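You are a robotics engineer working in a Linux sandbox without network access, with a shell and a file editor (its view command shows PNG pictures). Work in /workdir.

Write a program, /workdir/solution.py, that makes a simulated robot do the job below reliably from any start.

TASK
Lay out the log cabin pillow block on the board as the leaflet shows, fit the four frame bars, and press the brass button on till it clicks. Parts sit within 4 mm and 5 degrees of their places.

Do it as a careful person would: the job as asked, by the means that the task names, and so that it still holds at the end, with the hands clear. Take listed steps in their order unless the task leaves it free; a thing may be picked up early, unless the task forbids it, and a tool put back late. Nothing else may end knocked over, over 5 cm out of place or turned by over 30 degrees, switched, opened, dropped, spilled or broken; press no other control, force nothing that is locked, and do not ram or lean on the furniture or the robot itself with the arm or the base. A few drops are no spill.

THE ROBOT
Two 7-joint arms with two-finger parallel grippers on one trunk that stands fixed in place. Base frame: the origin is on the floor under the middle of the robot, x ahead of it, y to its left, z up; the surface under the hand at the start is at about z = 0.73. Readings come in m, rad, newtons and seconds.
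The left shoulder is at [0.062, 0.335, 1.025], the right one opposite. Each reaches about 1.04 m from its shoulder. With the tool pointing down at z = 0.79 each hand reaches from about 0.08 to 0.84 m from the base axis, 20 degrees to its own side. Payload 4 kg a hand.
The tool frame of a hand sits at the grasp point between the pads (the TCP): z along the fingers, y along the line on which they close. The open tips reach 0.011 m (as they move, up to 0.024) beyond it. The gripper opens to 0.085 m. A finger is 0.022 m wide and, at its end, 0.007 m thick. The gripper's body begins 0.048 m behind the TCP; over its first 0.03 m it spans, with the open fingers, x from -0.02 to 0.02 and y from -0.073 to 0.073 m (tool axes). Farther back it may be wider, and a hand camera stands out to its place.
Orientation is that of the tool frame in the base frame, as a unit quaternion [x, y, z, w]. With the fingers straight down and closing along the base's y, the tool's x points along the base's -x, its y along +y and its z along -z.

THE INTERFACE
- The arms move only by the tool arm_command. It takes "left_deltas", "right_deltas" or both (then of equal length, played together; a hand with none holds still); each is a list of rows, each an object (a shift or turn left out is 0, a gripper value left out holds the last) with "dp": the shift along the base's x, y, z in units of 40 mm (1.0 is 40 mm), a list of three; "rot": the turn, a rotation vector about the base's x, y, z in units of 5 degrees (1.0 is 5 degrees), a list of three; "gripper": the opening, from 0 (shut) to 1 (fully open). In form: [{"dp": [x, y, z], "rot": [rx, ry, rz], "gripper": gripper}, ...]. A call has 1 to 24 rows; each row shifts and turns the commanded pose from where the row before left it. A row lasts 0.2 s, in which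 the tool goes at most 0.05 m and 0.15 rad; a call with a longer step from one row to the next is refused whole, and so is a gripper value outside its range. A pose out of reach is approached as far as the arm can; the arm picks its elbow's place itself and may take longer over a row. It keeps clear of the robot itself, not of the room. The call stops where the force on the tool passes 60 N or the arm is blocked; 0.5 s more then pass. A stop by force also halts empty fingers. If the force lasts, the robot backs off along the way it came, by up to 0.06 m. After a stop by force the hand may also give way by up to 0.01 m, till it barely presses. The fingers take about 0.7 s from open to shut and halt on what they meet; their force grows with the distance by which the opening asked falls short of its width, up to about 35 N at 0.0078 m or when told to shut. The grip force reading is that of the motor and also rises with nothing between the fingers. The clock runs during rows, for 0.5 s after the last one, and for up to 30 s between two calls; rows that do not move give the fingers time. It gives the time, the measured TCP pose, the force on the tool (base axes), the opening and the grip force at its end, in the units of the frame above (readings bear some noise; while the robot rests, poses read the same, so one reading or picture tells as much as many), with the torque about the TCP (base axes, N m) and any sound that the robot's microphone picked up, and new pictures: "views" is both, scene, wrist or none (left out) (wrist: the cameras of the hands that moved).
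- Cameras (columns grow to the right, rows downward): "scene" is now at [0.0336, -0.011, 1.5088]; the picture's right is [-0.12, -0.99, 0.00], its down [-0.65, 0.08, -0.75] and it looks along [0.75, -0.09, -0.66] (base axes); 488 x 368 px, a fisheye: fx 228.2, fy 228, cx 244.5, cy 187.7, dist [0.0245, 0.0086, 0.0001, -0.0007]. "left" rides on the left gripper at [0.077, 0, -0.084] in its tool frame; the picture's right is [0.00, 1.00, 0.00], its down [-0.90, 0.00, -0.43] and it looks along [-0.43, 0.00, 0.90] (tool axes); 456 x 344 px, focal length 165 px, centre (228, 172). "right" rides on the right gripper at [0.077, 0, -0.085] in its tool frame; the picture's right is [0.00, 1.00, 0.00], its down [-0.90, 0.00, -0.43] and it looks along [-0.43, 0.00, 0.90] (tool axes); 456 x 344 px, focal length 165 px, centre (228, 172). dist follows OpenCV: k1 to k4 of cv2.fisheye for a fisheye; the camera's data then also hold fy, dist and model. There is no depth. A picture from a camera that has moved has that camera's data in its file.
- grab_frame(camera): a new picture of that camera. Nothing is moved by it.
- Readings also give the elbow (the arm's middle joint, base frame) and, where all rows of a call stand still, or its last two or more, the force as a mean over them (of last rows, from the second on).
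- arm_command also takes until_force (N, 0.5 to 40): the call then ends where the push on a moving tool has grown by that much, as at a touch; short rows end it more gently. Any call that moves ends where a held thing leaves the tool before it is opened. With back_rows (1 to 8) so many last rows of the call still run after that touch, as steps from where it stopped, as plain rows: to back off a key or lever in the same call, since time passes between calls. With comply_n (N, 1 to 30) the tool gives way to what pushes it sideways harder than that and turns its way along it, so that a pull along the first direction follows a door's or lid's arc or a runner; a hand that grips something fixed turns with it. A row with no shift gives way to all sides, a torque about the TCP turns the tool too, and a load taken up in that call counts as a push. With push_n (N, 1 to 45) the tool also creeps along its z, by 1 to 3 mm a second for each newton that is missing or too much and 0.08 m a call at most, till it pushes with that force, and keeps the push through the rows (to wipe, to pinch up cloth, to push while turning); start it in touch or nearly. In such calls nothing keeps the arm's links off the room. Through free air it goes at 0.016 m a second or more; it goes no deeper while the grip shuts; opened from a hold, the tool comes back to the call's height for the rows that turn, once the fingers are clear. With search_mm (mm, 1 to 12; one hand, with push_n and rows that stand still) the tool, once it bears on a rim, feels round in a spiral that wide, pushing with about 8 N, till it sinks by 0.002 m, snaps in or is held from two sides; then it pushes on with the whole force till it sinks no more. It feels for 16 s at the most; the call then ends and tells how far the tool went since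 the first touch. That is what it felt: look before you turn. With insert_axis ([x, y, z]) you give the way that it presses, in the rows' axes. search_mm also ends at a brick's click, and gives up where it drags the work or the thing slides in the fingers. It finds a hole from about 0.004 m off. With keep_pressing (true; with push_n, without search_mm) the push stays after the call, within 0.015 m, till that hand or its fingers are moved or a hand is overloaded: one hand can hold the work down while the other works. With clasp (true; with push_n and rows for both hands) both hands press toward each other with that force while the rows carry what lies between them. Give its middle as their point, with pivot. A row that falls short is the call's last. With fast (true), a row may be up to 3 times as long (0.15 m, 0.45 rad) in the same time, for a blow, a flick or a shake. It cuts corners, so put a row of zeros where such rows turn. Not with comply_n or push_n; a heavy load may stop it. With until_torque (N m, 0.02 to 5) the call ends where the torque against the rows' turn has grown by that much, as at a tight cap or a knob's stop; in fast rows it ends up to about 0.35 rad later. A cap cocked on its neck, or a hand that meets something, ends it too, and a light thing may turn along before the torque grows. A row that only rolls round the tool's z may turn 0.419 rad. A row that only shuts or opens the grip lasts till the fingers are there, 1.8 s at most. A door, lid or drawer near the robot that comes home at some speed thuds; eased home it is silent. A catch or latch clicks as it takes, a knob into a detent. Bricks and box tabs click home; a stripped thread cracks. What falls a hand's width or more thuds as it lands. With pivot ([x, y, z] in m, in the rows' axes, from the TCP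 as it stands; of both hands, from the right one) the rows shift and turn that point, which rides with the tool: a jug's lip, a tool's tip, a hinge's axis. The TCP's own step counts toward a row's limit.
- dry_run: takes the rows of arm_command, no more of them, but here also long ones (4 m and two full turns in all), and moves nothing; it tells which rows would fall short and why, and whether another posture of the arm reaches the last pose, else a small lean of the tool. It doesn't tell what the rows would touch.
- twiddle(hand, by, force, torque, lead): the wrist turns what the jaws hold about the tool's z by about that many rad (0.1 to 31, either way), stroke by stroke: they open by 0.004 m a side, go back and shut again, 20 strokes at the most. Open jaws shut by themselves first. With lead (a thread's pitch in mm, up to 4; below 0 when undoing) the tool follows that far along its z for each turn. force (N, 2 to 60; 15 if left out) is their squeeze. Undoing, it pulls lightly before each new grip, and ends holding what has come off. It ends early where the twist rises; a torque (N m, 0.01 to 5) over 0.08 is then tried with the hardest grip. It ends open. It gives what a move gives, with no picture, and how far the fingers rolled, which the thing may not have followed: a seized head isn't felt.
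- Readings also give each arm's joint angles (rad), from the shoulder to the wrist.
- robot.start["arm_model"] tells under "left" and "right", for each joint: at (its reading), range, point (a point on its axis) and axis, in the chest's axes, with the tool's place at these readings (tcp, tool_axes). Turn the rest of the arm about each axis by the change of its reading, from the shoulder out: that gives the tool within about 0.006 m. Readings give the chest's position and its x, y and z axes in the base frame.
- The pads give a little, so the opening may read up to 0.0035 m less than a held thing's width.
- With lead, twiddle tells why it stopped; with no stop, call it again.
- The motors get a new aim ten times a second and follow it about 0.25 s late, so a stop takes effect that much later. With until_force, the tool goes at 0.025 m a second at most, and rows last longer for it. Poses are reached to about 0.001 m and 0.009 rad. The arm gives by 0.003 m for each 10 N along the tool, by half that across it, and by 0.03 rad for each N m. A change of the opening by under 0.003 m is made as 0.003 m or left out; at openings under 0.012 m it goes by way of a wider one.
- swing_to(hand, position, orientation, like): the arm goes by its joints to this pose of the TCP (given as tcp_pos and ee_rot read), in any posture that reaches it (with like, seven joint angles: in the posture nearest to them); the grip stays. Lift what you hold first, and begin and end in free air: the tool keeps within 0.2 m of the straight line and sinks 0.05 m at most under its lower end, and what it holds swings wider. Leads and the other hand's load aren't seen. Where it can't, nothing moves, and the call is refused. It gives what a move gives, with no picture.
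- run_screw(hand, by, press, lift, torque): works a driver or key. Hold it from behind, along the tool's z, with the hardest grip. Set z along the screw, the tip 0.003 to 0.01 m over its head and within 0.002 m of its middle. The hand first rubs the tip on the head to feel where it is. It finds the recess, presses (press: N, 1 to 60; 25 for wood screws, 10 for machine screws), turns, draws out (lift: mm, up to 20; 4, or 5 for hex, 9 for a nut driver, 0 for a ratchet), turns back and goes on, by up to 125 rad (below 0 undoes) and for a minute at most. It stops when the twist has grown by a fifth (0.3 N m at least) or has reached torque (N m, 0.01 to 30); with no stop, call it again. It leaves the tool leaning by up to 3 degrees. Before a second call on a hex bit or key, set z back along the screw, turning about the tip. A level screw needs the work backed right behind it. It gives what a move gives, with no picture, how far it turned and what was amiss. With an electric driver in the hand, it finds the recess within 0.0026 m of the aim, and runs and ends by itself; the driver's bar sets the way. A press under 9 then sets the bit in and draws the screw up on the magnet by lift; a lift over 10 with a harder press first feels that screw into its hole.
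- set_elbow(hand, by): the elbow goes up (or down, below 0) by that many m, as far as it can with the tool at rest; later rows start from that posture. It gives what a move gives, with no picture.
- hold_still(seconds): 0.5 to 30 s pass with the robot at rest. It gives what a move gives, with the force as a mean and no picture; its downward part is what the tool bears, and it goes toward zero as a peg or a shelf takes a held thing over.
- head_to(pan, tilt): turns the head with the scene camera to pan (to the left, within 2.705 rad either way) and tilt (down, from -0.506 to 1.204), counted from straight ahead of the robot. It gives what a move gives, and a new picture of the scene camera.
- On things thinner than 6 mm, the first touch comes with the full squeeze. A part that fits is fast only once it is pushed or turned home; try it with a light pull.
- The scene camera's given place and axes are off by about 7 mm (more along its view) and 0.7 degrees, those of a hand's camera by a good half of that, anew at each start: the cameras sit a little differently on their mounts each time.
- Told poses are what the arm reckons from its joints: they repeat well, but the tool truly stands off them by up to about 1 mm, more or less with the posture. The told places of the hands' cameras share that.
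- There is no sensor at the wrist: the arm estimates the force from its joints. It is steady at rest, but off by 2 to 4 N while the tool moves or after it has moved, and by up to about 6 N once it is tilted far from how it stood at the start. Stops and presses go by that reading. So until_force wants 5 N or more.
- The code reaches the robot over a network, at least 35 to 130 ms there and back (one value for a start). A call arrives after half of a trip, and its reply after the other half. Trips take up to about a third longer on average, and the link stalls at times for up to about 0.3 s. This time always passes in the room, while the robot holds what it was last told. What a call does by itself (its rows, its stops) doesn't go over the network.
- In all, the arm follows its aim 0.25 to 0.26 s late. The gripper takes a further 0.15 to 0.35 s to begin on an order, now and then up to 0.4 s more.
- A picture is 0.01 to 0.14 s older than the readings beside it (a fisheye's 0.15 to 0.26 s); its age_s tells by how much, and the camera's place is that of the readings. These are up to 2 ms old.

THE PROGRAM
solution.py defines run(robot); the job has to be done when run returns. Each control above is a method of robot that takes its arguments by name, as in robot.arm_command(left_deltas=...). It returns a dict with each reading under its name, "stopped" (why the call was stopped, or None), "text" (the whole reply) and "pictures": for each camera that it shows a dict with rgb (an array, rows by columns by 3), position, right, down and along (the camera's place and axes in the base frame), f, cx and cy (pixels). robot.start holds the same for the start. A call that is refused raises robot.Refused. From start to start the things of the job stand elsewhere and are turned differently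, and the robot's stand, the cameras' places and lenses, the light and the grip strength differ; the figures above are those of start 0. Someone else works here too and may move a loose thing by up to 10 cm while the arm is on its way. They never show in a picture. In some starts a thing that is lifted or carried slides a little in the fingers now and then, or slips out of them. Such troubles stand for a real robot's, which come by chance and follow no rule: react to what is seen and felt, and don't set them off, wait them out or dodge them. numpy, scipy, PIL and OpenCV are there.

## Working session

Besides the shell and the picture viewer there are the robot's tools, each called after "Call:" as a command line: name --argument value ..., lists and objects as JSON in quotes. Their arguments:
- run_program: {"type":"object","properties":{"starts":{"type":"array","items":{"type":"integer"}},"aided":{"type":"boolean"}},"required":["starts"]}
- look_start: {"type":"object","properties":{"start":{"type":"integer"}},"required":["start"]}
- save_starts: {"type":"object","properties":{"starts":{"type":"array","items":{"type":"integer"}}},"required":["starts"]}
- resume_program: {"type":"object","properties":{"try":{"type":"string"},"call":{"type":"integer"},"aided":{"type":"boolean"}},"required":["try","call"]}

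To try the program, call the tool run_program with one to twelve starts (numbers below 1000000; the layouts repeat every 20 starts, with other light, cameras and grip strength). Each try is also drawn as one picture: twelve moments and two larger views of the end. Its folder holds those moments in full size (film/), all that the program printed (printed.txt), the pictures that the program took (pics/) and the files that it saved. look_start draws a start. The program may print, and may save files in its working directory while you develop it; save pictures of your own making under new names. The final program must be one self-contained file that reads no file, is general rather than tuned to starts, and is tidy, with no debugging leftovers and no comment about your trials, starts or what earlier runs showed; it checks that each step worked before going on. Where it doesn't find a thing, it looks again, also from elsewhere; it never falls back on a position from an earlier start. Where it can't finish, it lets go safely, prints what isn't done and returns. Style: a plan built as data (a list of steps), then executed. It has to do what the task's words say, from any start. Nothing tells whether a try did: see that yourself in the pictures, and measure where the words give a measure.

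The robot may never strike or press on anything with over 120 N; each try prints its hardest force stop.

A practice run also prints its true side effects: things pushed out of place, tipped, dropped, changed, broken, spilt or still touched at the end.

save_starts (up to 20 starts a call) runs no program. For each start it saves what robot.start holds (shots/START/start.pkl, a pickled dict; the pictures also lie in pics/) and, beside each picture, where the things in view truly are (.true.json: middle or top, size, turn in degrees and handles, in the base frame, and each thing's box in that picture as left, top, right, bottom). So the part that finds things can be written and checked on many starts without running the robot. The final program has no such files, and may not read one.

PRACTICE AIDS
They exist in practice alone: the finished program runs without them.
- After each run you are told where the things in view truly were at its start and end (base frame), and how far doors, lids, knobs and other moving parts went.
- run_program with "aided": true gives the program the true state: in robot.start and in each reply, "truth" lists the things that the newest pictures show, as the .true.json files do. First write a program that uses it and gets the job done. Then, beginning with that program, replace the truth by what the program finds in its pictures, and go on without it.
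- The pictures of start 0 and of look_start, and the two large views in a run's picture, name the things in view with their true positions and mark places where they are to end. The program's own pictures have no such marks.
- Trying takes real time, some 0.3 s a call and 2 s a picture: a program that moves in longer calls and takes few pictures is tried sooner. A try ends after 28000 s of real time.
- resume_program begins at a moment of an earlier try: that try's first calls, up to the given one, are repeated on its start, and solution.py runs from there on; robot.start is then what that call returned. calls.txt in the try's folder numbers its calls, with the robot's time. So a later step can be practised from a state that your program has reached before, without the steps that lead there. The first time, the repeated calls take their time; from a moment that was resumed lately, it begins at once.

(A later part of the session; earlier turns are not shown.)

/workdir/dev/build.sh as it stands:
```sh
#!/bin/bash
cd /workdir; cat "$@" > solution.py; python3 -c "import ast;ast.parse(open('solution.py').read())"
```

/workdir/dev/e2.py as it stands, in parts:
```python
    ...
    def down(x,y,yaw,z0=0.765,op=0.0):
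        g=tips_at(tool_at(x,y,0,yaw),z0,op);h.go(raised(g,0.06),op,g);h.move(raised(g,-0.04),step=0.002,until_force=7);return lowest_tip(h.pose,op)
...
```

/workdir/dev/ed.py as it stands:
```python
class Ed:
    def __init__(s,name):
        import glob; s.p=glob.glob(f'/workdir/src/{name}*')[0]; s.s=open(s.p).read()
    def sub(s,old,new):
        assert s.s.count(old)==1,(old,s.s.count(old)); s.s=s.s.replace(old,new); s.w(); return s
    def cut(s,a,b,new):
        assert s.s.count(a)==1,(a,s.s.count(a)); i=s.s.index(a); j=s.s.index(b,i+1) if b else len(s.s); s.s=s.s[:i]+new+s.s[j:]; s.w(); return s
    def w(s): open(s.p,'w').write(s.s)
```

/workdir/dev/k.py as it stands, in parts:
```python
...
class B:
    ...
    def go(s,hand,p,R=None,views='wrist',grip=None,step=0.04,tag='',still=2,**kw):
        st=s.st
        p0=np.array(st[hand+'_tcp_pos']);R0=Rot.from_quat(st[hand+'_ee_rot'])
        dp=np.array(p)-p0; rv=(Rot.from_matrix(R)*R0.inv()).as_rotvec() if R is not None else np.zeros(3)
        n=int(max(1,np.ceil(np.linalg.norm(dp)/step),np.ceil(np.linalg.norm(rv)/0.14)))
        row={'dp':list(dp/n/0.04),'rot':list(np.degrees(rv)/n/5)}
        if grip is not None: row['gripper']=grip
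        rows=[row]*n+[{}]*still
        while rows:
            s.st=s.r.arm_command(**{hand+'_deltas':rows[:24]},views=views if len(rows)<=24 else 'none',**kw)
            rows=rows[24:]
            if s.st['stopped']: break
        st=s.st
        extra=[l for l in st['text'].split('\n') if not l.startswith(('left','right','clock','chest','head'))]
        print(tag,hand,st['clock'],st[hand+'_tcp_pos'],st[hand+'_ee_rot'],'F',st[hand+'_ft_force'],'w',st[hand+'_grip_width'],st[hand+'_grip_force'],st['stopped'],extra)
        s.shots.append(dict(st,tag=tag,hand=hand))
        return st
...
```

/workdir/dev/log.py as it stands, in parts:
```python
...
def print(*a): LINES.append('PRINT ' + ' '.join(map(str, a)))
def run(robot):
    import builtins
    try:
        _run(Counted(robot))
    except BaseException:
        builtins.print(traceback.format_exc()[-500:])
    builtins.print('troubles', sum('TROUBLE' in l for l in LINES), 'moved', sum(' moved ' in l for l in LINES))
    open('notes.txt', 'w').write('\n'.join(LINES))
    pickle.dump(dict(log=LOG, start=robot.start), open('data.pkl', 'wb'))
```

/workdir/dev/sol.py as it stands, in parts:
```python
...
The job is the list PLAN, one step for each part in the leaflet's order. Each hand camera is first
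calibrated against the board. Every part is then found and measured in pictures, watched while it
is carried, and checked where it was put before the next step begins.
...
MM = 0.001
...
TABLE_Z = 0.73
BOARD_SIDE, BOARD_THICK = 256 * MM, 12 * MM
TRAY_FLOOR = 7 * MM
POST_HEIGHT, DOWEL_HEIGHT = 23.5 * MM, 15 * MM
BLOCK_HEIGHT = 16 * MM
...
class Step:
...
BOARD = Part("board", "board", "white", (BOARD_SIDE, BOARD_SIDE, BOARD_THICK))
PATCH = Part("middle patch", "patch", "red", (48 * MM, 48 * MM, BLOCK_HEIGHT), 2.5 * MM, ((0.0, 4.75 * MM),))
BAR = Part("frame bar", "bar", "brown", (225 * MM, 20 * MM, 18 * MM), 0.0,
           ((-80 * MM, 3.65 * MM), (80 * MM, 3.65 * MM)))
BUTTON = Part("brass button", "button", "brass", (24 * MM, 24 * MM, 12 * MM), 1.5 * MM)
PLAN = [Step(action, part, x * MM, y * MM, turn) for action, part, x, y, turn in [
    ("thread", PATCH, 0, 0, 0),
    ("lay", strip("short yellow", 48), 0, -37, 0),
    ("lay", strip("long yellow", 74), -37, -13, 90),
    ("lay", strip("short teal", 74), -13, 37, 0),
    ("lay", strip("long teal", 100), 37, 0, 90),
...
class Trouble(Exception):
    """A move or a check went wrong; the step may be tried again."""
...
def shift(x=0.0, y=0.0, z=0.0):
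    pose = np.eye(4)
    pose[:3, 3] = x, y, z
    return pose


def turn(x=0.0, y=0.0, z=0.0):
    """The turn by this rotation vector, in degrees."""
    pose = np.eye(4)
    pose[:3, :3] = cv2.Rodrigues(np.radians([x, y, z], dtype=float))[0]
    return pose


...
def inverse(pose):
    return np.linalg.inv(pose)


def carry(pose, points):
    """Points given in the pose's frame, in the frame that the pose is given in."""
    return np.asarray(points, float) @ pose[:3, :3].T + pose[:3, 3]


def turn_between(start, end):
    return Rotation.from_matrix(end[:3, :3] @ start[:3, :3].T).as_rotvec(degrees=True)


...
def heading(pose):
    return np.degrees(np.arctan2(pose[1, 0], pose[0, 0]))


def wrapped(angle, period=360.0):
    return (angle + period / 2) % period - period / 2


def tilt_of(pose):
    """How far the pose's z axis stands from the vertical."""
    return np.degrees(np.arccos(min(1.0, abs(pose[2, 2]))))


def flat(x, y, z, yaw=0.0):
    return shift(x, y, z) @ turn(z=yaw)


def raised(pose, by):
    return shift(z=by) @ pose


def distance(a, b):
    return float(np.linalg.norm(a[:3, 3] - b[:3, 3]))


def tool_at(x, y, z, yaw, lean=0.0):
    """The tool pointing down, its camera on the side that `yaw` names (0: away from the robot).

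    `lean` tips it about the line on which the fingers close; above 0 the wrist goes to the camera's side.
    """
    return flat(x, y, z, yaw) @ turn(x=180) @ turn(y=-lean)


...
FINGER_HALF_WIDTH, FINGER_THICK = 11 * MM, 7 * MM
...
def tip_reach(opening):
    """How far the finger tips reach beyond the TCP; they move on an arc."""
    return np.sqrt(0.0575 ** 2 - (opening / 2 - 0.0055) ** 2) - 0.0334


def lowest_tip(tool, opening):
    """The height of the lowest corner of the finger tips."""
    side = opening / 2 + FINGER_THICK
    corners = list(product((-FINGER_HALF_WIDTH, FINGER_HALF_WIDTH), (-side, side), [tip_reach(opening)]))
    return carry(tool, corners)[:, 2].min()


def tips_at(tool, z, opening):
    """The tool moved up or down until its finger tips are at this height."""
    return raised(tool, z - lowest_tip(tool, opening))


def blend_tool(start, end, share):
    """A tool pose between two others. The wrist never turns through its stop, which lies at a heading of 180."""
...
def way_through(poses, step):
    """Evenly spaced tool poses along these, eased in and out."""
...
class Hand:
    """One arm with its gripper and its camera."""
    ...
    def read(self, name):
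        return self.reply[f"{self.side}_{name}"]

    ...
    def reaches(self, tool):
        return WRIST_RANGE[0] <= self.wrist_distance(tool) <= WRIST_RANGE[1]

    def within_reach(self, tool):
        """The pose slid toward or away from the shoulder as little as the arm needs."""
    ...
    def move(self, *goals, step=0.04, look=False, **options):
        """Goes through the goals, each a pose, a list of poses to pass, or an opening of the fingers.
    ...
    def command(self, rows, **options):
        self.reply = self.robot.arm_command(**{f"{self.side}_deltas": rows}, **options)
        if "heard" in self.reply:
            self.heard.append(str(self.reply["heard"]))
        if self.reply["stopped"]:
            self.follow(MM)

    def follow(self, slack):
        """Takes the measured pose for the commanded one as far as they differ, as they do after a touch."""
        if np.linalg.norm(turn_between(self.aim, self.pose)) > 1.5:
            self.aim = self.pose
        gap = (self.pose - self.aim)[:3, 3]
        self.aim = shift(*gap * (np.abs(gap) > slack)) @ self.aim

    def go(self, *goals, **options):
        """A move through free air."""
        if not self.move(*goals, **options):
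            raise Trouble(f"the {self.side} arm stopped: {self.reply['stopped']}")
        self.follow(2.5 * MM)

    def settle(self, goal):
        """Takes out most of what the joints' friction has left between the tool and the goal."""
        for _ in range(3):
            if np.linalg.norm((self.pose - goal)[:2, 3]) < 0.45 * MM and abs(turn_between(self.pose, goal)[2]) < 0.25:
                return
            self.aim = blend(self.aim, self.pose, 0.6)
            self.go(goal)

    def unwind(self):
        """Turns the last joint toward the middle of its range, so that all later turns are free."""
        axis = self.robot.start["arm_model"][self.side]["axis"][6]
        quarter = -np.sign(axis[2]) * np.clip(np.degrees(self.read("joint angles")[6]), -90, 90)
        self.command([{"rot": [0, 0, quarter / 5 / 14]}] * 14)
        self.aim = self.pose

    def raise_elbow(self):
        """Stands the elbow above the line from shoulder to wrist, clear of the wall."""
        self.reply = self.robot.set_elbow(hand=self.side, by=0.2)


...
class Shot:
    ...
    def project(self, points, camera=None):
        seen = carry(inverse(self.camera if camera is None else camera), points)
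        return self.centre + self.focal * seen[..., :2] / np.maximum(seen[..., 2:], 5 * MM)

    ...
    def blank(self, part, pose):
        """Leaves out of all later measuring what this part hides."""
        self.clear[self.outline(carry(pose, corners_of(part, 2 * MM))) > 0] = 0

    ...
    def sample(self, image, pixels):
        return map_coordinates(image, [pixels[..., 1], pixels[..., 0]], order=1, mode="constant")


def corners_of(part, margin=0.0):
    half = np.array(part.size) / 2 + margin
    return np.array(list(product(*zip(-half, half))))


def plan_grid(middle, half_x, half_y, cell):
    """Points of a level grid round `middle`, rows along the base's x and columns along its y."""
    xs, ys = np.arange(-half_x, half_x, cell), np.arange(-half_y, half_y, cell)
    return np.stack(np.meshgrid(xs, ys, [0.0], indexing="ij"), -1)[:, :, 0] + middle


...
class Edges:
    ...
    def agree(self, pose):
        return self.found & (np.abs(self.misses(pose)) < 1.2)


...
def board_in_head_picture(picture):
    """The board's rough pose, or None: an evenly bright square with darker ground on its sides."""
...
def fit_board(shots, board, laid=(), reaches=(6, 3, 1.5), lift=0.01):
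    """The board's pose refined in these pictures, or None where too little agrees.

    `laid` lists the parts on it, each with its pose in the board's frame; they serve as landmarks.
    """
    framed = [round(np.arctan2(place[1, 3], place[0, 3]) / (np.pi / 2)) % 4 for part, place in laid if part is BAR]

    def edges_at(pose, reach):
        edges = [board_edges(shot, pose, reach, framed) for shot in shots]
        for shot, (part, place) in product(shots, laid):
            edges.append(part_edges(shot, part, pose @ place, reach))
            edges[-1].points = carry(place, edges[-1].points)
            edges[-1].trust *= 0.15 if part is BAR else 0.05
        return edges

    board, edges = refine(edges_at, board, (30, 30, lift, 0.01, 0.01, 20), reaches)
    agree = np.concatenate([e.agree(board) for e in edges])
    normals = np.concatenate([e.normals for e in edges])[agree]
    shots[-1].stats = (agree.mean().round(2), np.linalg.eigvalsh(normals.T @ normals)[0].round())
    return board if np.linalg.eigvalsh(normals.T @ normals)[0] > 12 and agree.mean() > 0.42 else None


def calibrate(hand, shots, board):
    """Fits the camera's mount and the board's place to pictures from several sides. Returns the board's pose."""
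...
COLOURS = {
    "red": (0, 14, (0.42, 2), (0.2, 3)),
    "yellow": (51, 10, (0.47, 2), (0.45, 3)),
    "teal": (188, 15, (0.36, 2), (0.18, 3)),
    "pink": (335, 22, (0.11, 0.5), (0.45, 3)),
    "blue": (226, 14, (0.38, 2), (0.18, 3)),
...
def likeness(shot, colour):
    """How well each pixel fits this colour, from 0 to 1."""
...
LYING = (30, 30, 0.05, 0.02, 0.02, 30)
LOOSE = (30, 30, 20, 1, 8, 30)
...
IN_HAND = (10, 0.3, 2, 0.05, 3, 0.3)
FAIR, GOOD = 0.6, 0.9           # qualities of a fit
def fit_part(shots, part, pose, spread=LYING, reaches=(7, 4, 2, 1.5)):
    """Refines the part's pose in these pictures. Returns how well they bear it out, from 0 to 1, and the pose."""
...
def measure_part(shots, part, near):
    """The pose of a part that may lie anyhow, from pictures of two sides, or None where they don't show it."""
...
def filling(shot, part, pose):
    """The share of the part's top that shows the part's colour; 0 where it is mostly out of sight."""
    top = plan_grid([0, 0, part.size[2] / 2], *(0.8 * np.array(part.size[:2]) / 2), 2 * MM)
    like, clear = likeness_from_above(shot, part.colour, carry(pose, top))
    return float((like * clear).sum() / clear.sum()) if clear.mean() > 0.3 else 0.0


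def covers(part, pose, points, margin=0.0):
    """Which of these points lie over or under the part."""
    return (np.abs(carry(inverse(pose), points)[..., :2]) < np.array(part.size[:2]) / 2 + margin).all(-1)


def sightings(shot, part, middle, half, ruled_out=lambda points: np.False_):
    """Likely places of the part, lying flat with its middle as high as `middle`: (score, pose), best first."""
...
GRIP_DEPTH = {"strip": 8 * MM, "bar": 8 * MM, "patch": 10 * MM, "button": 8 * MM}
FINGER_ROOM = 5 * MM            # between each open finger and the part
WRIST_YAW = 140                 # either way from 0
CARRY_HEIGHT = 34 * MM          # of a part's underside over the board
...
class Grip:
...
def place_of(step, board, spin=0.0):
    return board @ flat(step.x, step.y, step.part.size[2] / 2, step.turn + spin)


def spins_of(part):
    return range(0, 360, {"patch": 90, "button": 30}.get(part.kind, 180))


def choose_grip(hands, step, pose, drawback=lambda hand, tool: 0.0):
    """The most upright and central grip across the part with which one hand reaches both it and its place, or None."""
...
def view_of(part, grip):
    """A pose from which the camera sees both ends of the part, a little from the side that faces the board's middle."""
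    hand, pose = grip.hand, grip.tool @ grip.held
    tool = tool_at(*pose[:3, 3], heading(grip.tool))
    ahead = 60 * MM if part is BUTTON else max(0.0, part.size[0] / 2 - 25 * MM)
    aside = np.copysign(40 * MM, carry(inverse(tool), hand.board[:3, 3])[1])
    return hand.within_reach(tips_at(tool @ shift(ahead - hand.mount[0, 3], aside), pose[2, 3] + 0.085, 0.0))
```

```bash
cd /workdir; cp -r src dev/src_v1; cd dev; cat > e.py <<'EOF'
from ed import Ed
Ed('10').sub("""    z: float = 0.0              # of its underside
""","")
Ed('10').cut("DOWELS = [","class Trouble",'''# (x, y, height) of the post and the dowels.
PINS = np.array([(0.0, 0.0, POST_HEIGHT)] + [(step.x + x * (step.turn == 0), step.y + x * (step.turn == 90), DOWEL_HEIGHT)
                                             for step in PLAN if step.part is BAR for x, _ in BAR.holes])


''')
Ed('10').sub('''the step may be tried again."""
''','''the step may be tried again."""


class Stuck(Exception):
    """The job can't be finished."""
''')
Ed('50').sub('''    if sum(np.bincount(e.group[e.agree(board)], minlength=4) for e in edges).min() < 40:
''','''    shots[-1].stats = [e.agree(board).mean().round(2) for e in edges]
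    if sum(np.bincount(e.group[e.agree(board)], minlength=4) for e in edges).min() < 40 \\
            or min(e.agree(board).sum() / max(1, len(e.points)) for e in edges) < 0.45:
''')
Ed('60').sub("FAIR, GOOD = 0.6, 0.9           # qualities of a fit","FAIR = 0.6                      # the least quality of a fit that counts")
Ed('70').cut("    best = (np.inf, None)","def view_of",'''    best = (np.inf, None)
    for roll, lean, offset in product((0, -7, 7, -14, 14, -20, 20), (0, -8, 8, -16, 16, -24, 24, -32, 32), offsets):
        effort = 3 * abs(roll) + abs(lean) + 40 * abs(offset) / length
        if effort >= best[0]:
            continue
        in_part = tips_at(tool_at(offset, 0, 0, 0, lean), height / 2 - GRIP_DEPTH[part.kind], width)
        for hand, flip in product(hands, spins_of(part)):
            tool = pose @ turn(z=flip) @ shift(z=height / 4) @ turn(x=roll) @ shift(z=-height / 4) @ in_part
            if abs(heading(tool)) > WRIST_YAW or tilt_of(tool) > 42 or not (hand.reaches(tool) and hand.reaches(raised(tool, 0.05))):
                continue
            cost = effort + drawback(hand, tool) + abs(heading(tool) + 90 * hand.outward) / 60 + 60 * abs(tool[2, 1]) \\
                + 2 * max(0.0, tilt_of(tool) - 24) + 200 * max(0.0, hand.outward * (hand.board[1, 3] - pose[1, 3]) - BOARD_SIDE / 2)
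            for spin in spins_of(part):
                goal = raised(place_of(step, hand.board, spin) @ in_part, 8 * MM)
                total = cost + abs(heading(goal) - heading(tool)) / 90
                if total < best[0] and abs(heading(goal)) < WRIST_YAW \\
                        and hand.reaches(goal) and hand.reaches(raised(goal, CARRY_HEIGHT)):
                    best = (total, Grip(hand, tool, inverse(in_part), spin))
    return best[1]


def clutter_in(shot, pose):
    """A test of how far other parts, the post or the dowels take up these points beside a part, from 0 to 1 for each."""
    board = shot.hand.board
    on_board = covers(BOARD, board, pose[:3, 3], 0.02)
    taken = np.max([likeness(shot, colour) for colour in COLOURS if colour != "white" or not on_board], axis=0)
    top = board[2, 3] + BLOCK_HEIGHT + (0.0 if on_board else TRAY_FLOOR - BOARD_THICK)

    def clutter(points):
        to_pins = carry(board, PINS) - points[:, None]
        pinned = ((np.linalg.norm(to_pins[..., :2], axis=-1) < 6 * MM) & (to_pins[..., 2] > -2 * MM)).any(1)
        return np.maximum(shot.sample(taken, shot.project(points * [1, 1, 0] + [0, 0, top])) * (points[:, 2] < top + MM), pinned)

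    return clutter


def finger_room(part, tool):
    """Points of the two patches that the open finger tips come down on."""
    side = part.size[1] / 2 + FINGER_ROOM + FINGER_THICK / 2
    patch = plan_grid([0, side, tip_reach(part.size[1])], 15 * MM, 4 * MM, 2 * MM).reshape(-1, 3)
    return carry(tool, np.vstack([patch, patch * [1, -1, 1]]))


''')
EOF
python3 e.py; cd ..; cat > src/80_job.py <<'EOF'

# ---------------------------------------------------------------------------- the job

ROUNDS = 24                     # of looking and acting, for one part
SNUG, NEAR_ENOUGH = 1.3 * MM, 2.6 * MM      # how far a strip may lie from its place, at first and after three pushes
PUSHER = np.array([10.5, 9.0]) * MM         # half the width and the thickness of the shut finger tips


def offset_from(place, part, pose):
    """The part's pose in the frame of its place, turned as little as its symmetry allows."""
    offset = inverse(place) @ pose
    return offset @ turn(z=wrapped(heading(offset), spins_of(part)[1]) - heading(offset))


def outward_frame(step, board):
    """The step's place, with y pointing away from the middle of the board."""
    yaw = 90 * round(np.degrees(np.arctan2(step.y, step.x)) / 90) - 90
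    return place_of(step, board, yaw - step.turn)


@dataclass
class Track:
    """What is known of one step's part."""
    last_seen: np.ndarray = None
    source: np.ndarray = None   # where it lay in its tray
    rounds: int = 0
    pushes: int = 0
    drags: int = 0
    failed: list = field(default_factory=list)      # the tool poses of grips that didn't take it


class Job:
    def __init__(self, robot):
        self.robot = robot
        self.hands = [Hand(robot, "left"), Hand(robot, "right")]
        self.hand = self.hands[0]       # the hand at work; the other one is parked
        self.grip = None                # set while it holds a part
        self.shots = []                 # the pictures in which a part was last measured
        self.surveys = {}               # each hand's picture of its tray
        self.tracks = {step: Track() for step in PLAN}
        self.laid = {}                  # for each finished step, its part's pose in the board's frame
        self.in_doubt = False           # whether the block has to be looked over before more is put on it

    # ------------------------------------------------------------------------ getting ready

    def prepare(self):
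        board = board_in_head_picture(self.robot.start["pictures"]["scene"])
        for hand in self.hands:
            hand.board = shift(0.5, 0.0, TABLE_Z + BOARD_THICK) if board is None else board
        for hand in self.hands[::-1]:
            hand.unwind()
            hand.raise_elbow()
            hand.go(self.parking_place(hand))
        for self.hand in self.hands:
            for attempt in range(5):
                try:
                    if attempt or board is None:
                        self.park()
                        self.move_board(self.look_round())
                    self.measure_board()
                    break
                except Trouble as trouble:
                    print(trouble)
                    self.note("TROUBLE " + str(trouble), None)
                    self.rise()
            else:
                raise Stuck("the board can't be measured")
            self.park()

    def look_round(self):
        """Turns the head until it sees the bare board. Returns the board's rough pose."""
        for pan, tilt in ((0.0, 0.9), (0.4, 0.8), (-0.4, 0.8), (0.0, 0.6), (0.0, 1.15)):
            board = board_in_head_picture(self.robot.head_to(pan=pan, tilt=tilt)["pictures"]["scene"])
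            if board is not None:
                return board
        raise Trouble("the board is nowhere to be seen")

    def measure_board(self):
        """Calibrates the hand's camera on the board, and feels how high the board lies."""
        hand, shots, out = self.hand, [], self.hand.outward
        hand.mount = hand.told_mount
        for x, y, z, yaw in ((0, 0, 0.21, -90), (-0.06, 0.05, 0.14, -90), (0, 0.07, 0.16, 0), (-0.03, -0.06, 0.12, 0),
                             (-0.06, 0, 0.14, 90)):
            hand.go(hand.within_reach(tool_at(*hand.board[:3, 3] + [x, out * y, z], out * yaw) @ shift(-0.03)), look=True)
            shots.append(hand.shot)
            if len(shots) == 1:
                board = fit_board(shots, hand.board, (), (24, 12, 6, 3, 2), 30)
                if board is None:
                    raise Trouble("the board isn't where it was seen before")
                self.move_board(board)
        self.move_board(calibrate(hand, shots, hand.board))
        self.note("calib", hand.board)
        spot = carry(hand.board, [-0.04, out * 0.04, 0])
        above = tips_at(tool_at(*spot, 0), spot[2] + 8 * MM, 0.0)
        hand.go(0.0, raised(above, 0.05), raised(above, 0.02))
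        if hand.move(raised(above, -16 * MM), step=3 * MM, until_force=8) or hand.pose[2, 3] > above[2, 3]:
            raise Trouble("the board can't be felt")
        hand.board = flat(*hand.board[:2, 3], lowest_tip(hand.pose, 0.0), heading(hand.board))
        self.rise()
        self.move_board(calibrate(hand, shots, hand.board))

    # ------------------------------------------------------------------------ getting about

    def parking_place(self, hand):
        return hand.within_reach(tool_at(*hand.board[:3, 3] + [0, hand.outward * 0.33, 0.26], -90 * hand.outward))

    def park(self):
        """Moves the hand out of the other's way, to where it overlooks its tray."""
        self.travel(self.parking_place(self.hand), FULL_OPENING, look=True)
        self.surveys[self.hand] = self.hand.shot

    def use(self, hand):
        if hand is not self.hand and distance(self.hand.aim, self.parking_place(self.hand)) > 0.05:
            self.park()
        self.hand = hand

    def travel(self, goal, *then, **options):
        """Goes to the goal, gently with a part in hand. A long way runs in front of the leaflet behind the board."""
        hand = self.hand
        far = distance(hand.aim, goal) > 0.1 or abs(heading(hand.aim) - heading(goal)) > 20
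        line = hand.board[0, 3] + 0.04 if far else np.inf
        height = max(hand.aim[2, 3], goal[2, 3])
        corners = [shift(min(0.0, line - pose[0, 3]), 0, height - pose[2, 3]) @ pose for pose in (hand.aim, goal)]
        way = [hand.within_reach(blend_tool(*corners, share)) for share in np.linspace(0, 1, 9)]
        hand.go(way + [goal], *then, step=0.04 if self.grip is None else 0.018, **options)

    def rise(self):
        """Lifts the fingers straight up, clear of all parts."""
        hand = self.hand
        for _ in range(3):
            hand.follow(2.5 * MM)
            lift = hand.board[2, 3] + 0.05 - lowest_tip(hand.aim, hand.opening)
            if lift < MM or hand.move(raised(hand.aim, lift), step=0.02):
                return hand.follow(2.5 * MM)
        raise Trouble(f"the {hand.side} hand can't rise")

    # ------------------------------------------------------------------------ keeping track of things

    def move_board(self, board):
        """Notes that the board lies there. Each hand keeps the height that it has felt."""
        yaw = heading(self.hand.board) + wrapped(heading(board) - heading(self.hand.board), 90)
        for hand in self.hands:
            hand.board = flat(*board[:2, 3], hand.board[2, 3], yaw)

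    def follow_board(self, shots, reaches=(6, 3, 1.5)):
        """Takes the loose board's pose from these pictures. Returns whether they show it."""
        board = fit_board(shots, self.hand.board, [(step.part, place) for step, place in self.laid.items()], reaches)
        self.note("board", None if board is None else inverse(self.hand.board) @ board)
        if board is not None:
            self.move_board(board)
        return board is not None

    def find_board(self):
        """Looks at the board from above. If it has been moved, the patch on it or the head's view leads to it."""
        hand = self.hand
        for _ in range(3):
            self.travel(hand.within_reach(tool_at(*hand.board[:3, 3] + [0, hand.outward * 0.03, 0.2], -90 * hand.outward)),
                        FULL_OPENING, look=True)
            if self.follow_board([hand.shot], (12, 6, 3, 1.5)):
                return
            if self.laid:
                for _, patch in sightings(hand.shot, PATCH, raised(hand.board, BLOCK_HEIGHT)[:3, 3], 0.2)[:1]:
                    self.move_board(patch)
            else:
                self.park()
                self.move_board(self.look_round())
        raise Trouble("the board is nowhere to be seen")

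    def ruled_out(self, part):
        """A test for points where this part is not to be sought: on the leaflet, or on a laid part of like colour."""
        board = self.hand.board
        alike = (part.colour, "yellow") if part is BUTTON else (part.colour,)

        def test(points):
            x, y = np.moveaxis(points[..., :2] - board[:2, 3], -1, 0)
            out = (x > 0.17) & (y > -0.19) & (y < 0.26)
            for step, place in self.laid.items():
                if step.part.colour in alike:
                    out |= covers(step.part, board @ place, points, 3 * MM)
            return out

        return test

    def seek(self, shot, step, middle, half):
        """Places in the picture where the step's part may lie, down on the table or up on other parts."""
        found = []
        for level in (-5 * MM, 14 * MM):
            height = shot.hand.board[2, 3] + level + step.part.size[2] / 2
            found += sightings(shot, step.part, [*middle[:2], height], half, self.ruled_out(step.part))
            if found and found[0][0] > 0.8:
                break
        return found

    def guesses(self, step):
        """Yields places where the part may lie, looking farther afield for as long as more are asked for."""
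        def best_of(shots, least):
            found = [seen for shot in shots for seen in self.seek(shot, step, shot.tool[:3, 3], 0.3) if seen[0] > least]
            place = place_of(step, self.hand.board)
            return [pose for score, pose in sorted(found, key=lambda seen: 0.5 * distance(seen[1], place) - seen[0])][:2]

        if self.tracks[step].last_seen is not None:
            yield self.tracks[step].last_seen
        else:
            yield from best_of(self.surveys.values(), 0.45 if step.part is BUTTON else 0.7)
        for hand in sorted(self.hands, key=lambda hand: hand is not self.hand):
            for x, y, z, yaw in ((0, 0.1, 0.22, -90), (0, 0.33, 0.26, -90), (-0.1, 0.3, 0.22, 0), (0.08, 0.38, 0.26, 0)):
                self.use(hand)
                out = hand.outward
                self.travel(hand.within_reach(tool_at(*hand.board[:3, 3] + [x, out * y, z], out * yaw)), FULL_OPENING, look=True)
                yield from best_of([hand.shot], 0.4)

    def inspect(self, step, guess):
        """Measures the step's part at this place or near it, from aside and from just over the grip.

        Returns its pose, or None.
        """
        part = step.part
        for _ in range(4):
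            grip = choose_grip(self.hands, step, guess, lambda hand, tool: 6 * (hand is not self.hand) + self.detour(hand, tool))
            if grip is None:
                return None
            self.use(grip.hand)
            hand = self.hand
            self.travel(view_of(part, grip), FULL_OPENING, look=True)
            view = hand.shot
            quality, pose = fit_part([view], part, guess, LOOSE)
            self.note("view", pose if quality > FAIR else None)
            if quality < FAIR or self.ruled_out(part)(pose[:3, 3]):
                found = self.seek(view, step, guess[:3, 3], 0.2)
                if not found:
                    return None
                pose = max(found, key=lambda seen: seen[0] - 2 * distance(seen[1], guess))[1]
                self.note("moved", pose)
                if distance(pose, guess) > 20 * MM or abs(heading(offset_from(guess, part, pose))) > 20:
                    guess = pose
                    continue
            guess = flat(*pose[:3, 3], heading(pose))
            grip = choose_grip([hand], step, guess, self.detour)
            if grip is None:
                continue
            self.travel(raised(grip.tool, 0.04), part.size[1] + 2 * FINGER_ROOM, look=True)
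            self.shots = [view, hand.shot]
            pose = measure_part(self.shots, part, pose)
            self.note("loose", pose)
            if pose is not None and filling(hand.shot, part, pose) > 0.5:
                return self.at_rest(self.shots, part, pose)
        return None

    @staticmethod
    def detour(hand, tool):
        return abs(heading(tool) - heading(hand.aim)) / 30

    def at_rest(self, shots, part, pose):
        """The measured pose, laid flat on the table, a tray, the board or the block if that is where the part lies."""
        board = self.hand.board
        levels = [0.0, BLOCK_HEIGHT] if covers(BOARD, board, pose[:3, 3]) else [-BOARD_THICK, TRAY_FLOOR - BOARD_THICK]
        heights = board[2, 3] + np.array(levels) + part.size[2] / 2
        height = heights[np.abs(heights - pose[2, 3]).argmin()]
        if abs(height - pose[2, 3]) > 4 * MM or abs(pose[2, 0]) * part.size[0] > 9 * MM or tilt_of(pose) > 12:
            return pose
        quality, lying = fit_part(shots, part, flat(*pose[:2, 3], height, heading(pose)), LYING, (4, 2, 1.5))
        return lying if quality > FAIR else pose

    def locate(self, step):
        """Finds the step's part and measures it. The hand that can take it is left hovering over it."""
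        for guess in self.guesses(step):
            pose = self.inspect(step, guess)
            self.note("found", pose)
            if pose is not None:
                self.tracks[step].last_seen = flat(*pose[:3, 3], heading(pose))
                return pose
        raise Trouble(f"the {step.part.name} is nowhere to be seen")

    # ------------------------------------------------------------------------ picking up and carrying

    def pick(self, step, pose, track):
        """Takes the part so that it can go to the step's place: where there is room, and not as has failed before."""
        hand, part = self.hand, step.part
        clutter = clutter_in(self.shots[0], pose)

        def drawback(hand, tool):
            tried = sum(distance(tool, old) < 5 * MM and abs(tool[:3, 1] @ old[:3, 1]) > 0.9 for old in track.failed)
            return 20 * tried + 200 * clutter(finger_room(part, tool)).mean() + self.detour(hand, tool)

        grip = choose_grip([hand], step, pose, drawback)
        if grip is None or sum(distance(old, pose) < part.size[0] / 3 + 0.03 for old in track.failed) >= 2:
            self.drag(part, pose, clutter, track)
            raise Trouble(f"the {part.name} lay where the fingers couldn't take it")
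        self.note(f"crowd {clutter(finger_room(part, grip.tool)).mean():.2f}", grip.held)
        track.failed.append(grip.tool)
        above = shift(*18 * MM * pose[:3, 2]) @ grip.tool
        if np.linalg.norm(turn_between(grip.tool, hand.aim)) > 10:
            self.travel(raised(above, 22 * MM))
        self.travel(above)
        if not hand.move(grip.tool, step=4 * MM, until_force=9):
            self.note("blocked", inverse(grip.tool) @ hand.pose)
            if hand.pose[2, 3] > grip.tool[2, 3] + GRIP_DEPTH[part.kind] - 3 * MM:
                raise Trouble(f"the fingers met something beside the {part.name}")
        hand.go(0.0)
        self.note("shut", inverse(grip.tool) @ hand.pose)
        if not self.holds(part):
            raise Trouble(f"the fingers missed the {part.name}")
        track.failed.clear()
        self.grip = grip
        slide = carry(inverse(hand.pose @ grip.held), pose[:3, 3])
        grip.held = grip.held @ shift(slide[0], 0, slide[2])
        lowest = carry(pose, corners_of(part))[:, 2].min()
        lift = max(hand.board[2, 3] + CARRY_HEIGHT - lowest, 12 * MM)
        upright = flat(*pose[:2, 3], lowest + lift + part.size[2] / 2, heading(grip.tool @ grip.held)) @ inverse(grip.held)
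        hand.go([raised(grip.tool, lift / 2), hand.within_reach(upright)], step=0.015)

    def holds(self, part):
        return abs(self.hand.opening - part.size[1]) < 3.5 * MM and self.hand.read("grip_force") > 10

    def drag(self, part, pose, clutter, track):
        """Slides a part sideways with the finger tips on its top: to its freer side first, and then farther to the other."""
        beside = plan_grid([0, part.size[1] / 2 + 12 * MM, -part.size[2] / 2], part.size[0] / 2, 8 * MM, 2 * MM).reshape(-1, 3)
        sides = sorted((-1, 1), key=lambda side: clutter(carry(pose, beside * [1, side, 1])).mean() + side * pose[2, 1])
        way = sides[track.drags % 2] * (18 + 10 * (track.drags % 2)) * MM * pose[:3, 1] * [1, 1, 0]
        track.drags += 1
        track.failed.clear()
        self.in_doubt |= covers(BOARD, self.hand.board, pose[:3, 3])
        self.touch(carry(pose, [0, 0, part.size[2] / 2]), heading(pose))
        self.hand.move(shift(*way) @ self.hand.aim, step=2 * MM, push_n=6)
        self.note("drag", shift(*way))
        track.last_seen = shift(*way) @ track.last_seen

    def tool_for(self, step, height, aside=(0, 0)):
        """The tool's pose that has the held part this high over its place, and this far aside in the board's frame."""
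        return place_of(step, self.hand.board @ shift(*aside, height), self.grip.spin) @ inverse(self.grip.held)

    def bring(self, step, aside=(0, 0)):
        """Carries the part over its place, and looks there how it and the board lie."""
        hand, grip, part = self.hand, self.grip, step.part
        self.travel(self.tool_for(step, CARRY_HEIGHT, aside), look=True)
        if not self.holds(part):
            raise Trouble(f"the {part.name} has slipped out")
        expected = hand.shot.tool @ grip.held
        quality, pose = fit_part([hand.shot], part, expected, IN_HAND)
        self.note("held", None if quality < FAIR else inverse(expected) @ pose)
        if quality > FAIR and part is not BUTTON and (part is BAR or distance(pose, expected) > 3.5 * MM):
            grip.held = inverse(hand.shot.tool) @ pose
        hand.shot.blank(part, hand.shot.tool @ grip.held)
        if not self.follow_board([hand.shot]):
            self.let_go(step)
            self.find_board()
            raise Trouble("the board has been moved")

    def release(self):
        self.hand.go(min(self.hand.opening + 8 * MM, FULL_OPENING))
        self.grip = None
        self.rise()

    def set_down(self, tool):
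        """Carries the held part over the place that it has at this pose of the tool, and lowers it till it rests."""
        self.rise()
        self.travel(raised(tool, max(0.02, self.hand.aim[2, 3] - tool[2, 3])))
        self.hand.go(raised(tool, 0.02), step=0.02)
        self.hand.move(raised(tool, -MM), step=4 * MM, until_force=8)
        self.release()

    def set_aside(self, step, pose, track):
        """Takes a part that has fallen back to where it lay in its tray."""
        source = inverse(self.hand.board) @ track.source
        back = Step("set_aside", step.part, *source[:2, 3], heading(source))
        self.pick(back, pose, track)
        self.set_down(self.tool_for(back, source[2, 3] - step.part.size[2] / 2))
        track.last_seen = track.source

    def let_go(self, step):
        """Frees the hand after trouble. A part still held is set down where it came from."""
        hand = self.hand
        for _ in range(3):
            gripping = hand.opening > 5 * MM and hand.read("grip_force") > 10
            try:
                if self.grip is not None:
                    self.in_doubt |= covers(BOARD, hand.board, hand.pose[:3, 3], step.part.size[0] / 2)
                    if gripping:
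                        return self.set_down(self.grip.tool)
                    fallen, self.grip = hand.pose @ self.grip.held, None
                    self.tracks[step].last_seen = flat(*fallen[:2, 3], hand.board[2, 3] + 8 * MM, heading(fallen))
                return self.release() if gripping else self.rise()
            except (Trouble, self.robot.Refused) as trouble:
                print(f"{step.part.name}: {trouble}")

    # ------------------------------------------------------------------------ putting parts in place

    def lowest_clear(self, step):
        """How high over its place the held part is when the finger tips just clear the block."""
        tips = lowest_tip(self.tool_for(step, 0.0), step.part.size[1])
        return max(0.5 * MM, self.hand.board[2, 3] + BLOCK_HEIGHT + 1.5 * MM - tips)

    def lower_onto_pins(self, step, start, end, engaged):
        """Lowers the held part from just over its pins, feeling round for them until it is lower than `engaged`."""
        hand = self.hand
        for along, across in ((0, 0), (1.5, 0), (-1.5, 0), (0, 1.2), (0, -1.2), (3, 0), (-3, 0)):
            over = self.tool_for(step, start)
            over = shift(*flat(0, 0, 0, heading(over))[:3, :2] @ [along * MM, across * MM]) @ over
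            hand.go(raised(hand.aim, max(0.0, over[2, 3] - hand.aim[2, 3])), over)
            hand.settle(over)
            height, low = start, raised(hand.aim, end - start)
            for _ in range(4):
                finished = hand.move(low, step=2 * MM, until_force=12)
                height, before = start + hand.pose[2, 3] - over[2, 3], height
                self.note("low", inverse(self.tool_for(step, 0) @ self.grip.held) @ hand.pose @ self.grip.held)
                if finished or before - height < 0.7 * MM:
                    break
            if not self.holds(step.part):
                raise Trouble(f"the {step.part.name} has slipped out")
            if height < engaged:
                return
        raise Trouble(f"the {step.part.name} doesn't go onto its pins")

    def thread(self, step):
        self.bring(step)
        self.lower_onto_pins(step, POST_HEIGHT + 2.5 * MM, 1.5 * MM, 12 * MM)
        self.release()

    def lay(self, step):
        """Lowers the strip a little outside its place, moves it in against the block and lets it sink there."""
        hand = self.hand
        aside = 4 * MM * outward_frame(step, np.eye(4))[:2, 1]
        self.bring(step, aside)
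        height = self.lowest_clear(step)
        hand.go(self.tool_for(step, BLOCK_HEIGHT + 4 * MM, aside))
        hand.move(self.tool_for(step, height, aside), self.tool_for(step, height), step=3 * MM, until_force=10)
        self.note("low", inverse(self.tool_for(step, height) @ self.grip.held) @ hand.pose @ self.grip.held)
        if not self.holds(step.part) or hand.pose[2, 3] > self.tool_for(step, height + 3 * MM)[2, 3]:
            raise Trouble(f"the {step.part.name} doesn't go down beside the block")
        self.release()

    def fit(self, step):
        """Looks with the bar held over the block, where it hides neither the board's edge nor the dowels."""
        self.bring(step, -45 * MM * outward_frame(step, np.eye(4))[:2, 1])
        aside, over = 2 * MM * np.sign([step.x, step.y]), DOWEL_HEIGHT + 2.5 * MM
        self.hand.go(self.tool_for(step, CARRY_HEIGHT, aside), self.tool_for(step, over, aside), step=0.02)
        self.lower_onto_pins(step, over, self.lowest_clear(step), DOWEL_HEIGHT - 4 * MM)
        self.release()

    def press(self, step):
        self.bring(step)
        self.lower_onto_pins(step, POST_HEIGHT + 2.5 * MM, BLOCK_HEIGHT + 2 * MM, POST_HEIGHT - 3 * MM)
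        self.release()
        self.press_home(step)

    def press_home(self, step):
        """Presses the button on its post, harder and harder. It is home once it has clicked and is felt to be down."""
        def clicked():
            return any(word in sound for hand in self.hands for sound in hand.heard for word in ("snap", "click"))

        hand, place = self.hand, raised(place_of(step, self.hand.board), BLOCK_HEIGHT)
        top = carry(place, [0, 0, BUTTON.size[2] / 2])
        self.touch(top, heading(hand.aim))
        self.note("touch", shift(z=lowest_tip(hand.pose, 0.0) - top[2]))
        for force in (12, 20, 28, 36, 45):
            if not clicked():
                hand.command([{}] * 10, push_n=force)
        proud = lowest_tip(hand.pose, 0.0) - top[2]
        self.note("press", shift(z=proud))
        self.rise()
        if abs(proud) < (2.5 * MM if clicked() else MM):
            self.laid[step] = inverse(hand.board) @ place

    # ------------------------------------------------------------------------ checking and correcting

    def fingertips_at(self, point, yaw, toward=(0, 0, 0)):
        """A pose in reach for the shut fingers, with their tips at this point, or just behind it to push `toward`."""
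        hand = self.hand
        yaw = min((wrapped(yaw + spin) for spin in (0, 180)), key=lambda way: abs(way - heading(hand.aim)) + 500 * (abs(way) > WRIST_YAW))
        tips = list(product(*zip(-PUSHER, PUSHER), (tip_reach(0.0) - 10 * MM, tip_reach(0.0))))
        for lean in (0, -8, 8, -16, 16, -24, 24):
            tool = tips_at(tool_at(*point, yaw, lean) @ shift(z=-tip_reach(0.0)), point[2], 0.0)
            tool = shift(*np.multiply(toward, -((carry(tool, tips) - point) @ toward).max())) @ tool
            if hand.reaches(tool) and hand.reaches(raised(tool, 0.04)):
                return tool
        raise Trouble("the fingers can't reach there")

    def touch(self, point, yaw):
        """Sets the shut finger tips down on a part's top."""
        tool = self.fingertips_at(point, yaw)
        self.travel(raised(tool, 0.03), 0.0)
        self.hand.go(raised(tool, 10 * MM))
        self.hand.move(raised(tool, -6 * MM), step=2 * MM, until_force=6)

    def push(self, frame, spots, toward, end, margin):
        """Pushes with the shut fingers at the first of these spots on a strip that has no dowel behind it.

        All is given in the frame of the strip's place: the push goes `toward`, and ends `end` short of the middle.
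        """
        toward = np.array(toward, float)
        pins = carry(inverse(frame) @ self.hand.board, PINS)[:, :2]

        def room(spot):
            return min(3.5 * MM, (np.abs(pins - spot[:2] + toward[:2] * (PUSHER + margin / 2)) - PUSHER).max(1).min())

        spot = max(spots, key=room)
        way = frame[:3, :3] @ toward
        touch = self.fingertips_at(carry(frame, [*spot[:2], -4 * MM]), heading(frame), way)
        start, goal = shift(*-margin * way) @ touch, shift(*(-spot @ toward - end) * way) @ touch
        self.travel(raised(start, 0.04), 0.0)
        self.hand.go(raised(start, 18 * MM))
        if self.hand.move(start, step=4 * MM, until_force=8):
            if self.hand.move(goal, step=3 * MM, until_force=10):
                self.hand.settle(goal)
            self.hand.go(shift(*-2 * MM * way) @ self.hand.aim)
        self.note("pushed", inverse(goal) @ self.hand.pose)
        self.rise()

    def push_home(self, step, offset, slack):
        """One push that brings a strip nearer to its place: at its end once it lies straight, else at its outer side."""
        frame, (length, width, _) = outward_frame(step, self.hand.board), step.part.size
        along, out, skew = offset[0, 3], offset[1, 3], offset[1, 0]
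        margin = 4 * MM + 13 * MM * abs(skew)
        if abs(along) > slack and out + abs(skew) * length / 2 < 7 * MM:
            end = np.sign(along)
            spots = [carry(offset, [end * length / 2, side * MM, 0]) for side in (0, -5, 5, -10, 10, -14, 14)]
            self.push(frame, spots, [-end, 0, 0], length / 2, margin)
        else:
            at = np.sign(skew) * min((length - abs(along)) / 4, 45 * MM) * (abs(skew) * length > slack) - along / 2
            spots = [carry(offset, [at + side * MM, width / 2, 0]) for side in (0, -8, 8, -16, 16)]
            self.push(frame, spots, [0, -1, 0], width / 2 - 0.5 * MM, margin)
        self.tracks[step].pushes += 1

    def help_home(self, step, pose):
        """Notes the step as done if its part is home, or else does the next thing that the part needs."""
        hand, part, track = self.hand, step.part, self.tracks[step]
        on_board = covers(BOARD, hand.board, pose[:3, 3], 0.01)
        if on_board and not self.follow_board(self.shots):
            return self.find_board()
        if track.source is None and not on_board and tilt_of(pose) < 3:
            track.source = pose
        frame = outward_frame(step, hand.board) if part.kind == "strip" else place_of(step, hand.board)
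        offset = offset_from(frame, part, pose)
        (along, out, up), skew, length = offset[:3, 3], abs(heading(offset)), part.size[0]
        up += abs(offset[2, 0]) * length / 2
        if np.hypot(along, out) < 0.05:
            self.note("seat", offset)
        if part.kind == "strip" and up < 7 * MM and tilt_of(pose) < 12 and skew < 30 \
                and abs(along) < length / 2 and -3 * MM < out < 14 * MM:
            slack = SNUG if track.pushes < 3 else NEAR_ENOUGH
            if abs(along) < slack and out + np.radians(skew) * length / 2 < slack and skew < 3.5:
                self.laid[step] = inverse(hand.board) @ pose
            else:
                self.push_home(step, offset, slack)
        elif part is BUTTON and np.hypot(along, out) < 4 * MM:
            self.press_home(step)
        elif part.holes and np.hypot(along, out) < 3 * MM and skew < 3 and up < DOWEL_HEIGHT - MM:
            if up < 3 * MM:
                self.laid[step] = inverse(hand.board) @ pose
            for x, _ in part.holes * bool(up >= 3 * MM):
                self.touch(carry(pose, [x or 16 * MM, 0, part.size[2] / 2]), heading(pose))
                hand.command([{}] * 10, push_n=15)
                self.rise()
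        elif track.source is not None and (on_board and self.in_doubt or tilt_of(pose) > 12):
            self.set_aside(step, pose, track)
        elif self.in_doubt:
            self.look_over(step)
        else:
            self.pick(step, pose, track)
            getattr(self, step.action)(step)
            track.last_seen = raised(place_of(step, hand.board), BLOCK_HEIGHT * (part is BUTTON))

    def look_over(self, step):
        """Makes sure of all that was laid before this step.

        The four outermost strips hem in the rest, so they are pushed home until all stay. Any other
        part that isn't seen in its place is struck off, to be looked at closely.
        """
        self.in_doubt = False
        before = PLAN[:PLAN.index(step)]
        ring = [] if step.part is BUTTON else [earlier for earlier in before if earlier.action == "lay"][-4:] or before
        while not all([self.attend(earlier) for earlier in reversed(ring)]):
            pass
        if len(before) > len(ring):
            self.find_board()
            for earlier in set(before) - set(ring):
                if earlier in self.laid and filling(self.hand.shot, earlier.part, self.hand.board @ self.laid[earlier]) < 0.4:
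                    self.note(f"STRUCK {PLAN.index(earlier)}", None)
                    self.strike_off(earlier)

    def strike_off(self, step):
        self.tracks[step].last_seen = self.hand.board @ self.laid.pop(step)

    def note(self, *what):
        pass

    def attend(self, step):
        """One round of looking at the step's part and acting on it. Returns whether it is home."""
        self.step = step
        track = self.tracks[step]
        if step in self.laid:
            self.strike_off(step)
        else:
            track.rounds += 1
        if track.rounds > ROUNDS:
            raise Stuck(f"the {step.part.name} won't go into its place")
        try:
            self.help_home(step, self.locate(step))
        except (Trouble, self.robot.Refused) as trouble:
            print(f"{step.part.name}: {trouble}")
            self.note("TROUBLE " + str(trouble), None)
            self.let_go(step)
        return step in self.laid

    def unfinished(self):
        return [step for step in PLAN if step not in self.laid]

    def execute(self):
        """Works through the plan in its order. The block is looked over before the frame and before the button."""
        while self.unfinished():
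            step, *later = self.unfinished()
            if self.attend(step):
                self.in_doubt |= bool(later) and step.action in ("lay", "fit") and later[0].action != step.action \
                    and PLAN.index(later[0]) == PLAN.index(step) + 1
                self.park()


def run(robot):
    job = Job(robot)
    try:
        job.prepare()
        job.execute()
    except (Stuck, Trouble, robot.Refused) as reason:
        print(f"Stopping: {reason}.")
        job.let_go(job.unfinished()[0] if job.unfinished() else PLAN[-1])
    print("Not done: " + ", ".join(step.part.name for step in job.unfinished()) if job.unfinished() else "All done.")
EOF
cat > dev/drop.py <<'EOF'

# practice only: let go of parts at random moments of their carry
_travel = Job.travel
DROPS = {}
def travel(self, goal, *then, **options):
    import zlib
    if self.grip is not None and not self.in_doubt and options.get('look'):
        k = PLAN.index(self.step)
        rnd = np.random.default_rng([k, zlib.crc32(self.robot.start['pictures']['scene']['rgb'].tobytes())])
        if k not in DROPS and rnd.random() < P_DROP and k < 17:
            DROPS[k] = share = rnd.uniform(0.1, 1.0)
            hand = self.hand
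            way = way_through([hand.aim, blend_tool(hand.aim, goal, share)], 0.018)[-60:]
            rows = []
            for pose in way:
                rows.append({"dp": ((pose[:3, 3] - hand.aim[:3, 3]) / 0.04).tolist(), "rot": (turn_between(hand.aim, pose) / 5).tolist()})
                hand.aim = pose
            rows[max(0, len(rows) - 3)]['gripper'] = (hand.opening + 0.012) / 0.085
            while rows:
                hand.command(rows[:24]); rows = rows[24:]
            hand.command([{}, {}]); hand.follow(.001)
            hand.move(raised(hand.aim, .02)); hand.move(0.0); hand.move(0.0)
            raise Trouble(f"INJECTED at {share:.2f}")
    return _travel(self, goal, *then, **options)
Job.travel = travel
P_DROP = 0.4
EOF
dev/build.sh src/[0-9]*.py dev/log.py; cat src/[0-8]*.py > dev/sol.py; python3 -m pyflakes solution.py 2>&1 | head
```

```text
python3.13: No module named pyflakes
```

```bash
cd /workdir/dev; cat > e.py <<'EOF'
from ed import Ed
e=Ed('80')
e.cut("        for _ in range(3):\n            hand.follow(2.5 * MM)",'''        raise Trouble(f"the {hand.side} hand can't rise")''','''        for _ in range(5):
            hand.follow(2.5 * MM)
            lift = hand.board[2, 3] + 0.05 - lowest_tip(hand.aim, hand.opening)
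            if lift < 5 * MM:
                return
            hand.move(raised(hand.aim, lift), step=0.02)
''')
e.cut("    def set_aside(self","    def let_go",'''    def set_aside(self, step, pose, track):
        """Takes a part that has fallen back to where it lay in its tray. Returns whether that is within reach."""
        source = inverse(self.hand.board) @ track.source
        back = Step("set_aside", step.part, *source[:2, 3], heading(source))
        if choose_grip([self.hand], back, pose) is None:
            return False
        self.pick(back, pose, track)
        self.set_down(self.tool_for(back, source[2, 3] - step.part.size[2] / 2))
        track.last_seen = track.source
        return True

''')
e.cut("        elif part.holes and np.hypot","    def look_over",'''        elif on_pins and up < 3 * MM:
            self.laid[step] = inverse(hand.board) @ pose
        elif on_pins and up < DOWEL_HEIGHT and track.pushes < 2:
            track.pushes += 1
            for x, _ in part.holes:
                self.touch(carry(pose, [x or 16 * MM, 0, part.size[2] / 2]), heading(pose))
                hand.command([{}] * 10, push_n=15)
                self.rise()
        else:
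            self.put_in(step, pose, tilt_of(pose) > 12 or on_board and self.in_doubt)

    def put_in(self, step, pose, fallen):
        """Carries out the step. A fallen part is first set aside, and a block that is in doubt is first looked over."""
        track = self.tracks[step]
        if fallen and track.source is not None and self.set_aside(step, pose, track):
            return
        if self.in_doubt:
            return self.look_over(step)
        self.pick(step, pose, track)
        getattr(self, step.action)(step)
        track.last_seen = raised(place_of(step, self.hand.board), BLOCK_HEIGHT * (step.part is BUTTON))

''')
e.sub('''        if np.hypot(along, out) < 0.05:
''','''        on_pins = part.holes and np.hypot(along, out) < 3 * MM and skew < 3
        if np.hypot(along, out) < 0.05:
''')
e.cut("    def execute(self):",None,'''    def execute(self):
        """Works through the plan in its order."""
        while self.unfinished():
            step = self.unfinished()[0]
            self.in_doubt |= step in CHECKPOINTS and self.tracks[step].rounds == 0
            if self.attend(step):
                self.park()

    def give_up(self):
        """Lets go safely and takes the hand at work out of the way."""
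        self.let_go(PLAN[0])
        with suppress(Trouble, self.robot.Refused):
            self.park()


def run(robot):
    job = Job(robot)
    try:
        job.prepare()
        job.execute()
    except (Stuck, Trouble, robot.Refused) as reason:
        print(f"Stopping: {reason}.")
        job.give_up()
    left = [step.part.name for step in job.unfinished()]
    print("Not done: " + ", ".join(left) if left else "All done.")
''')
Ed('00').sub("from dataclasses","from contextlib import suppress\nfrom dataclasses")
Ed('10').sub("# (x, y, height) of the post",'''# Before the first bar and before the button, all that has been laid is looked over.
CHECKPOINTS = [next(step for step in PLAN if step.action == action) for action in ("fit", "press")]
# (x, y, height) of the post''')
EOF
python3 e.py; cd ..; sed -i "s/    builtins.print('troubles'/    builtins.print([l for l in LINES if l.startswith('PRINT')][-1:], 'troubles'/" dev/log.py; dev/build.sh src/[0-9]*.py dev/log.py; cat src/[0-8]*.py > dev/sol.py
```

```text
(no output)
```

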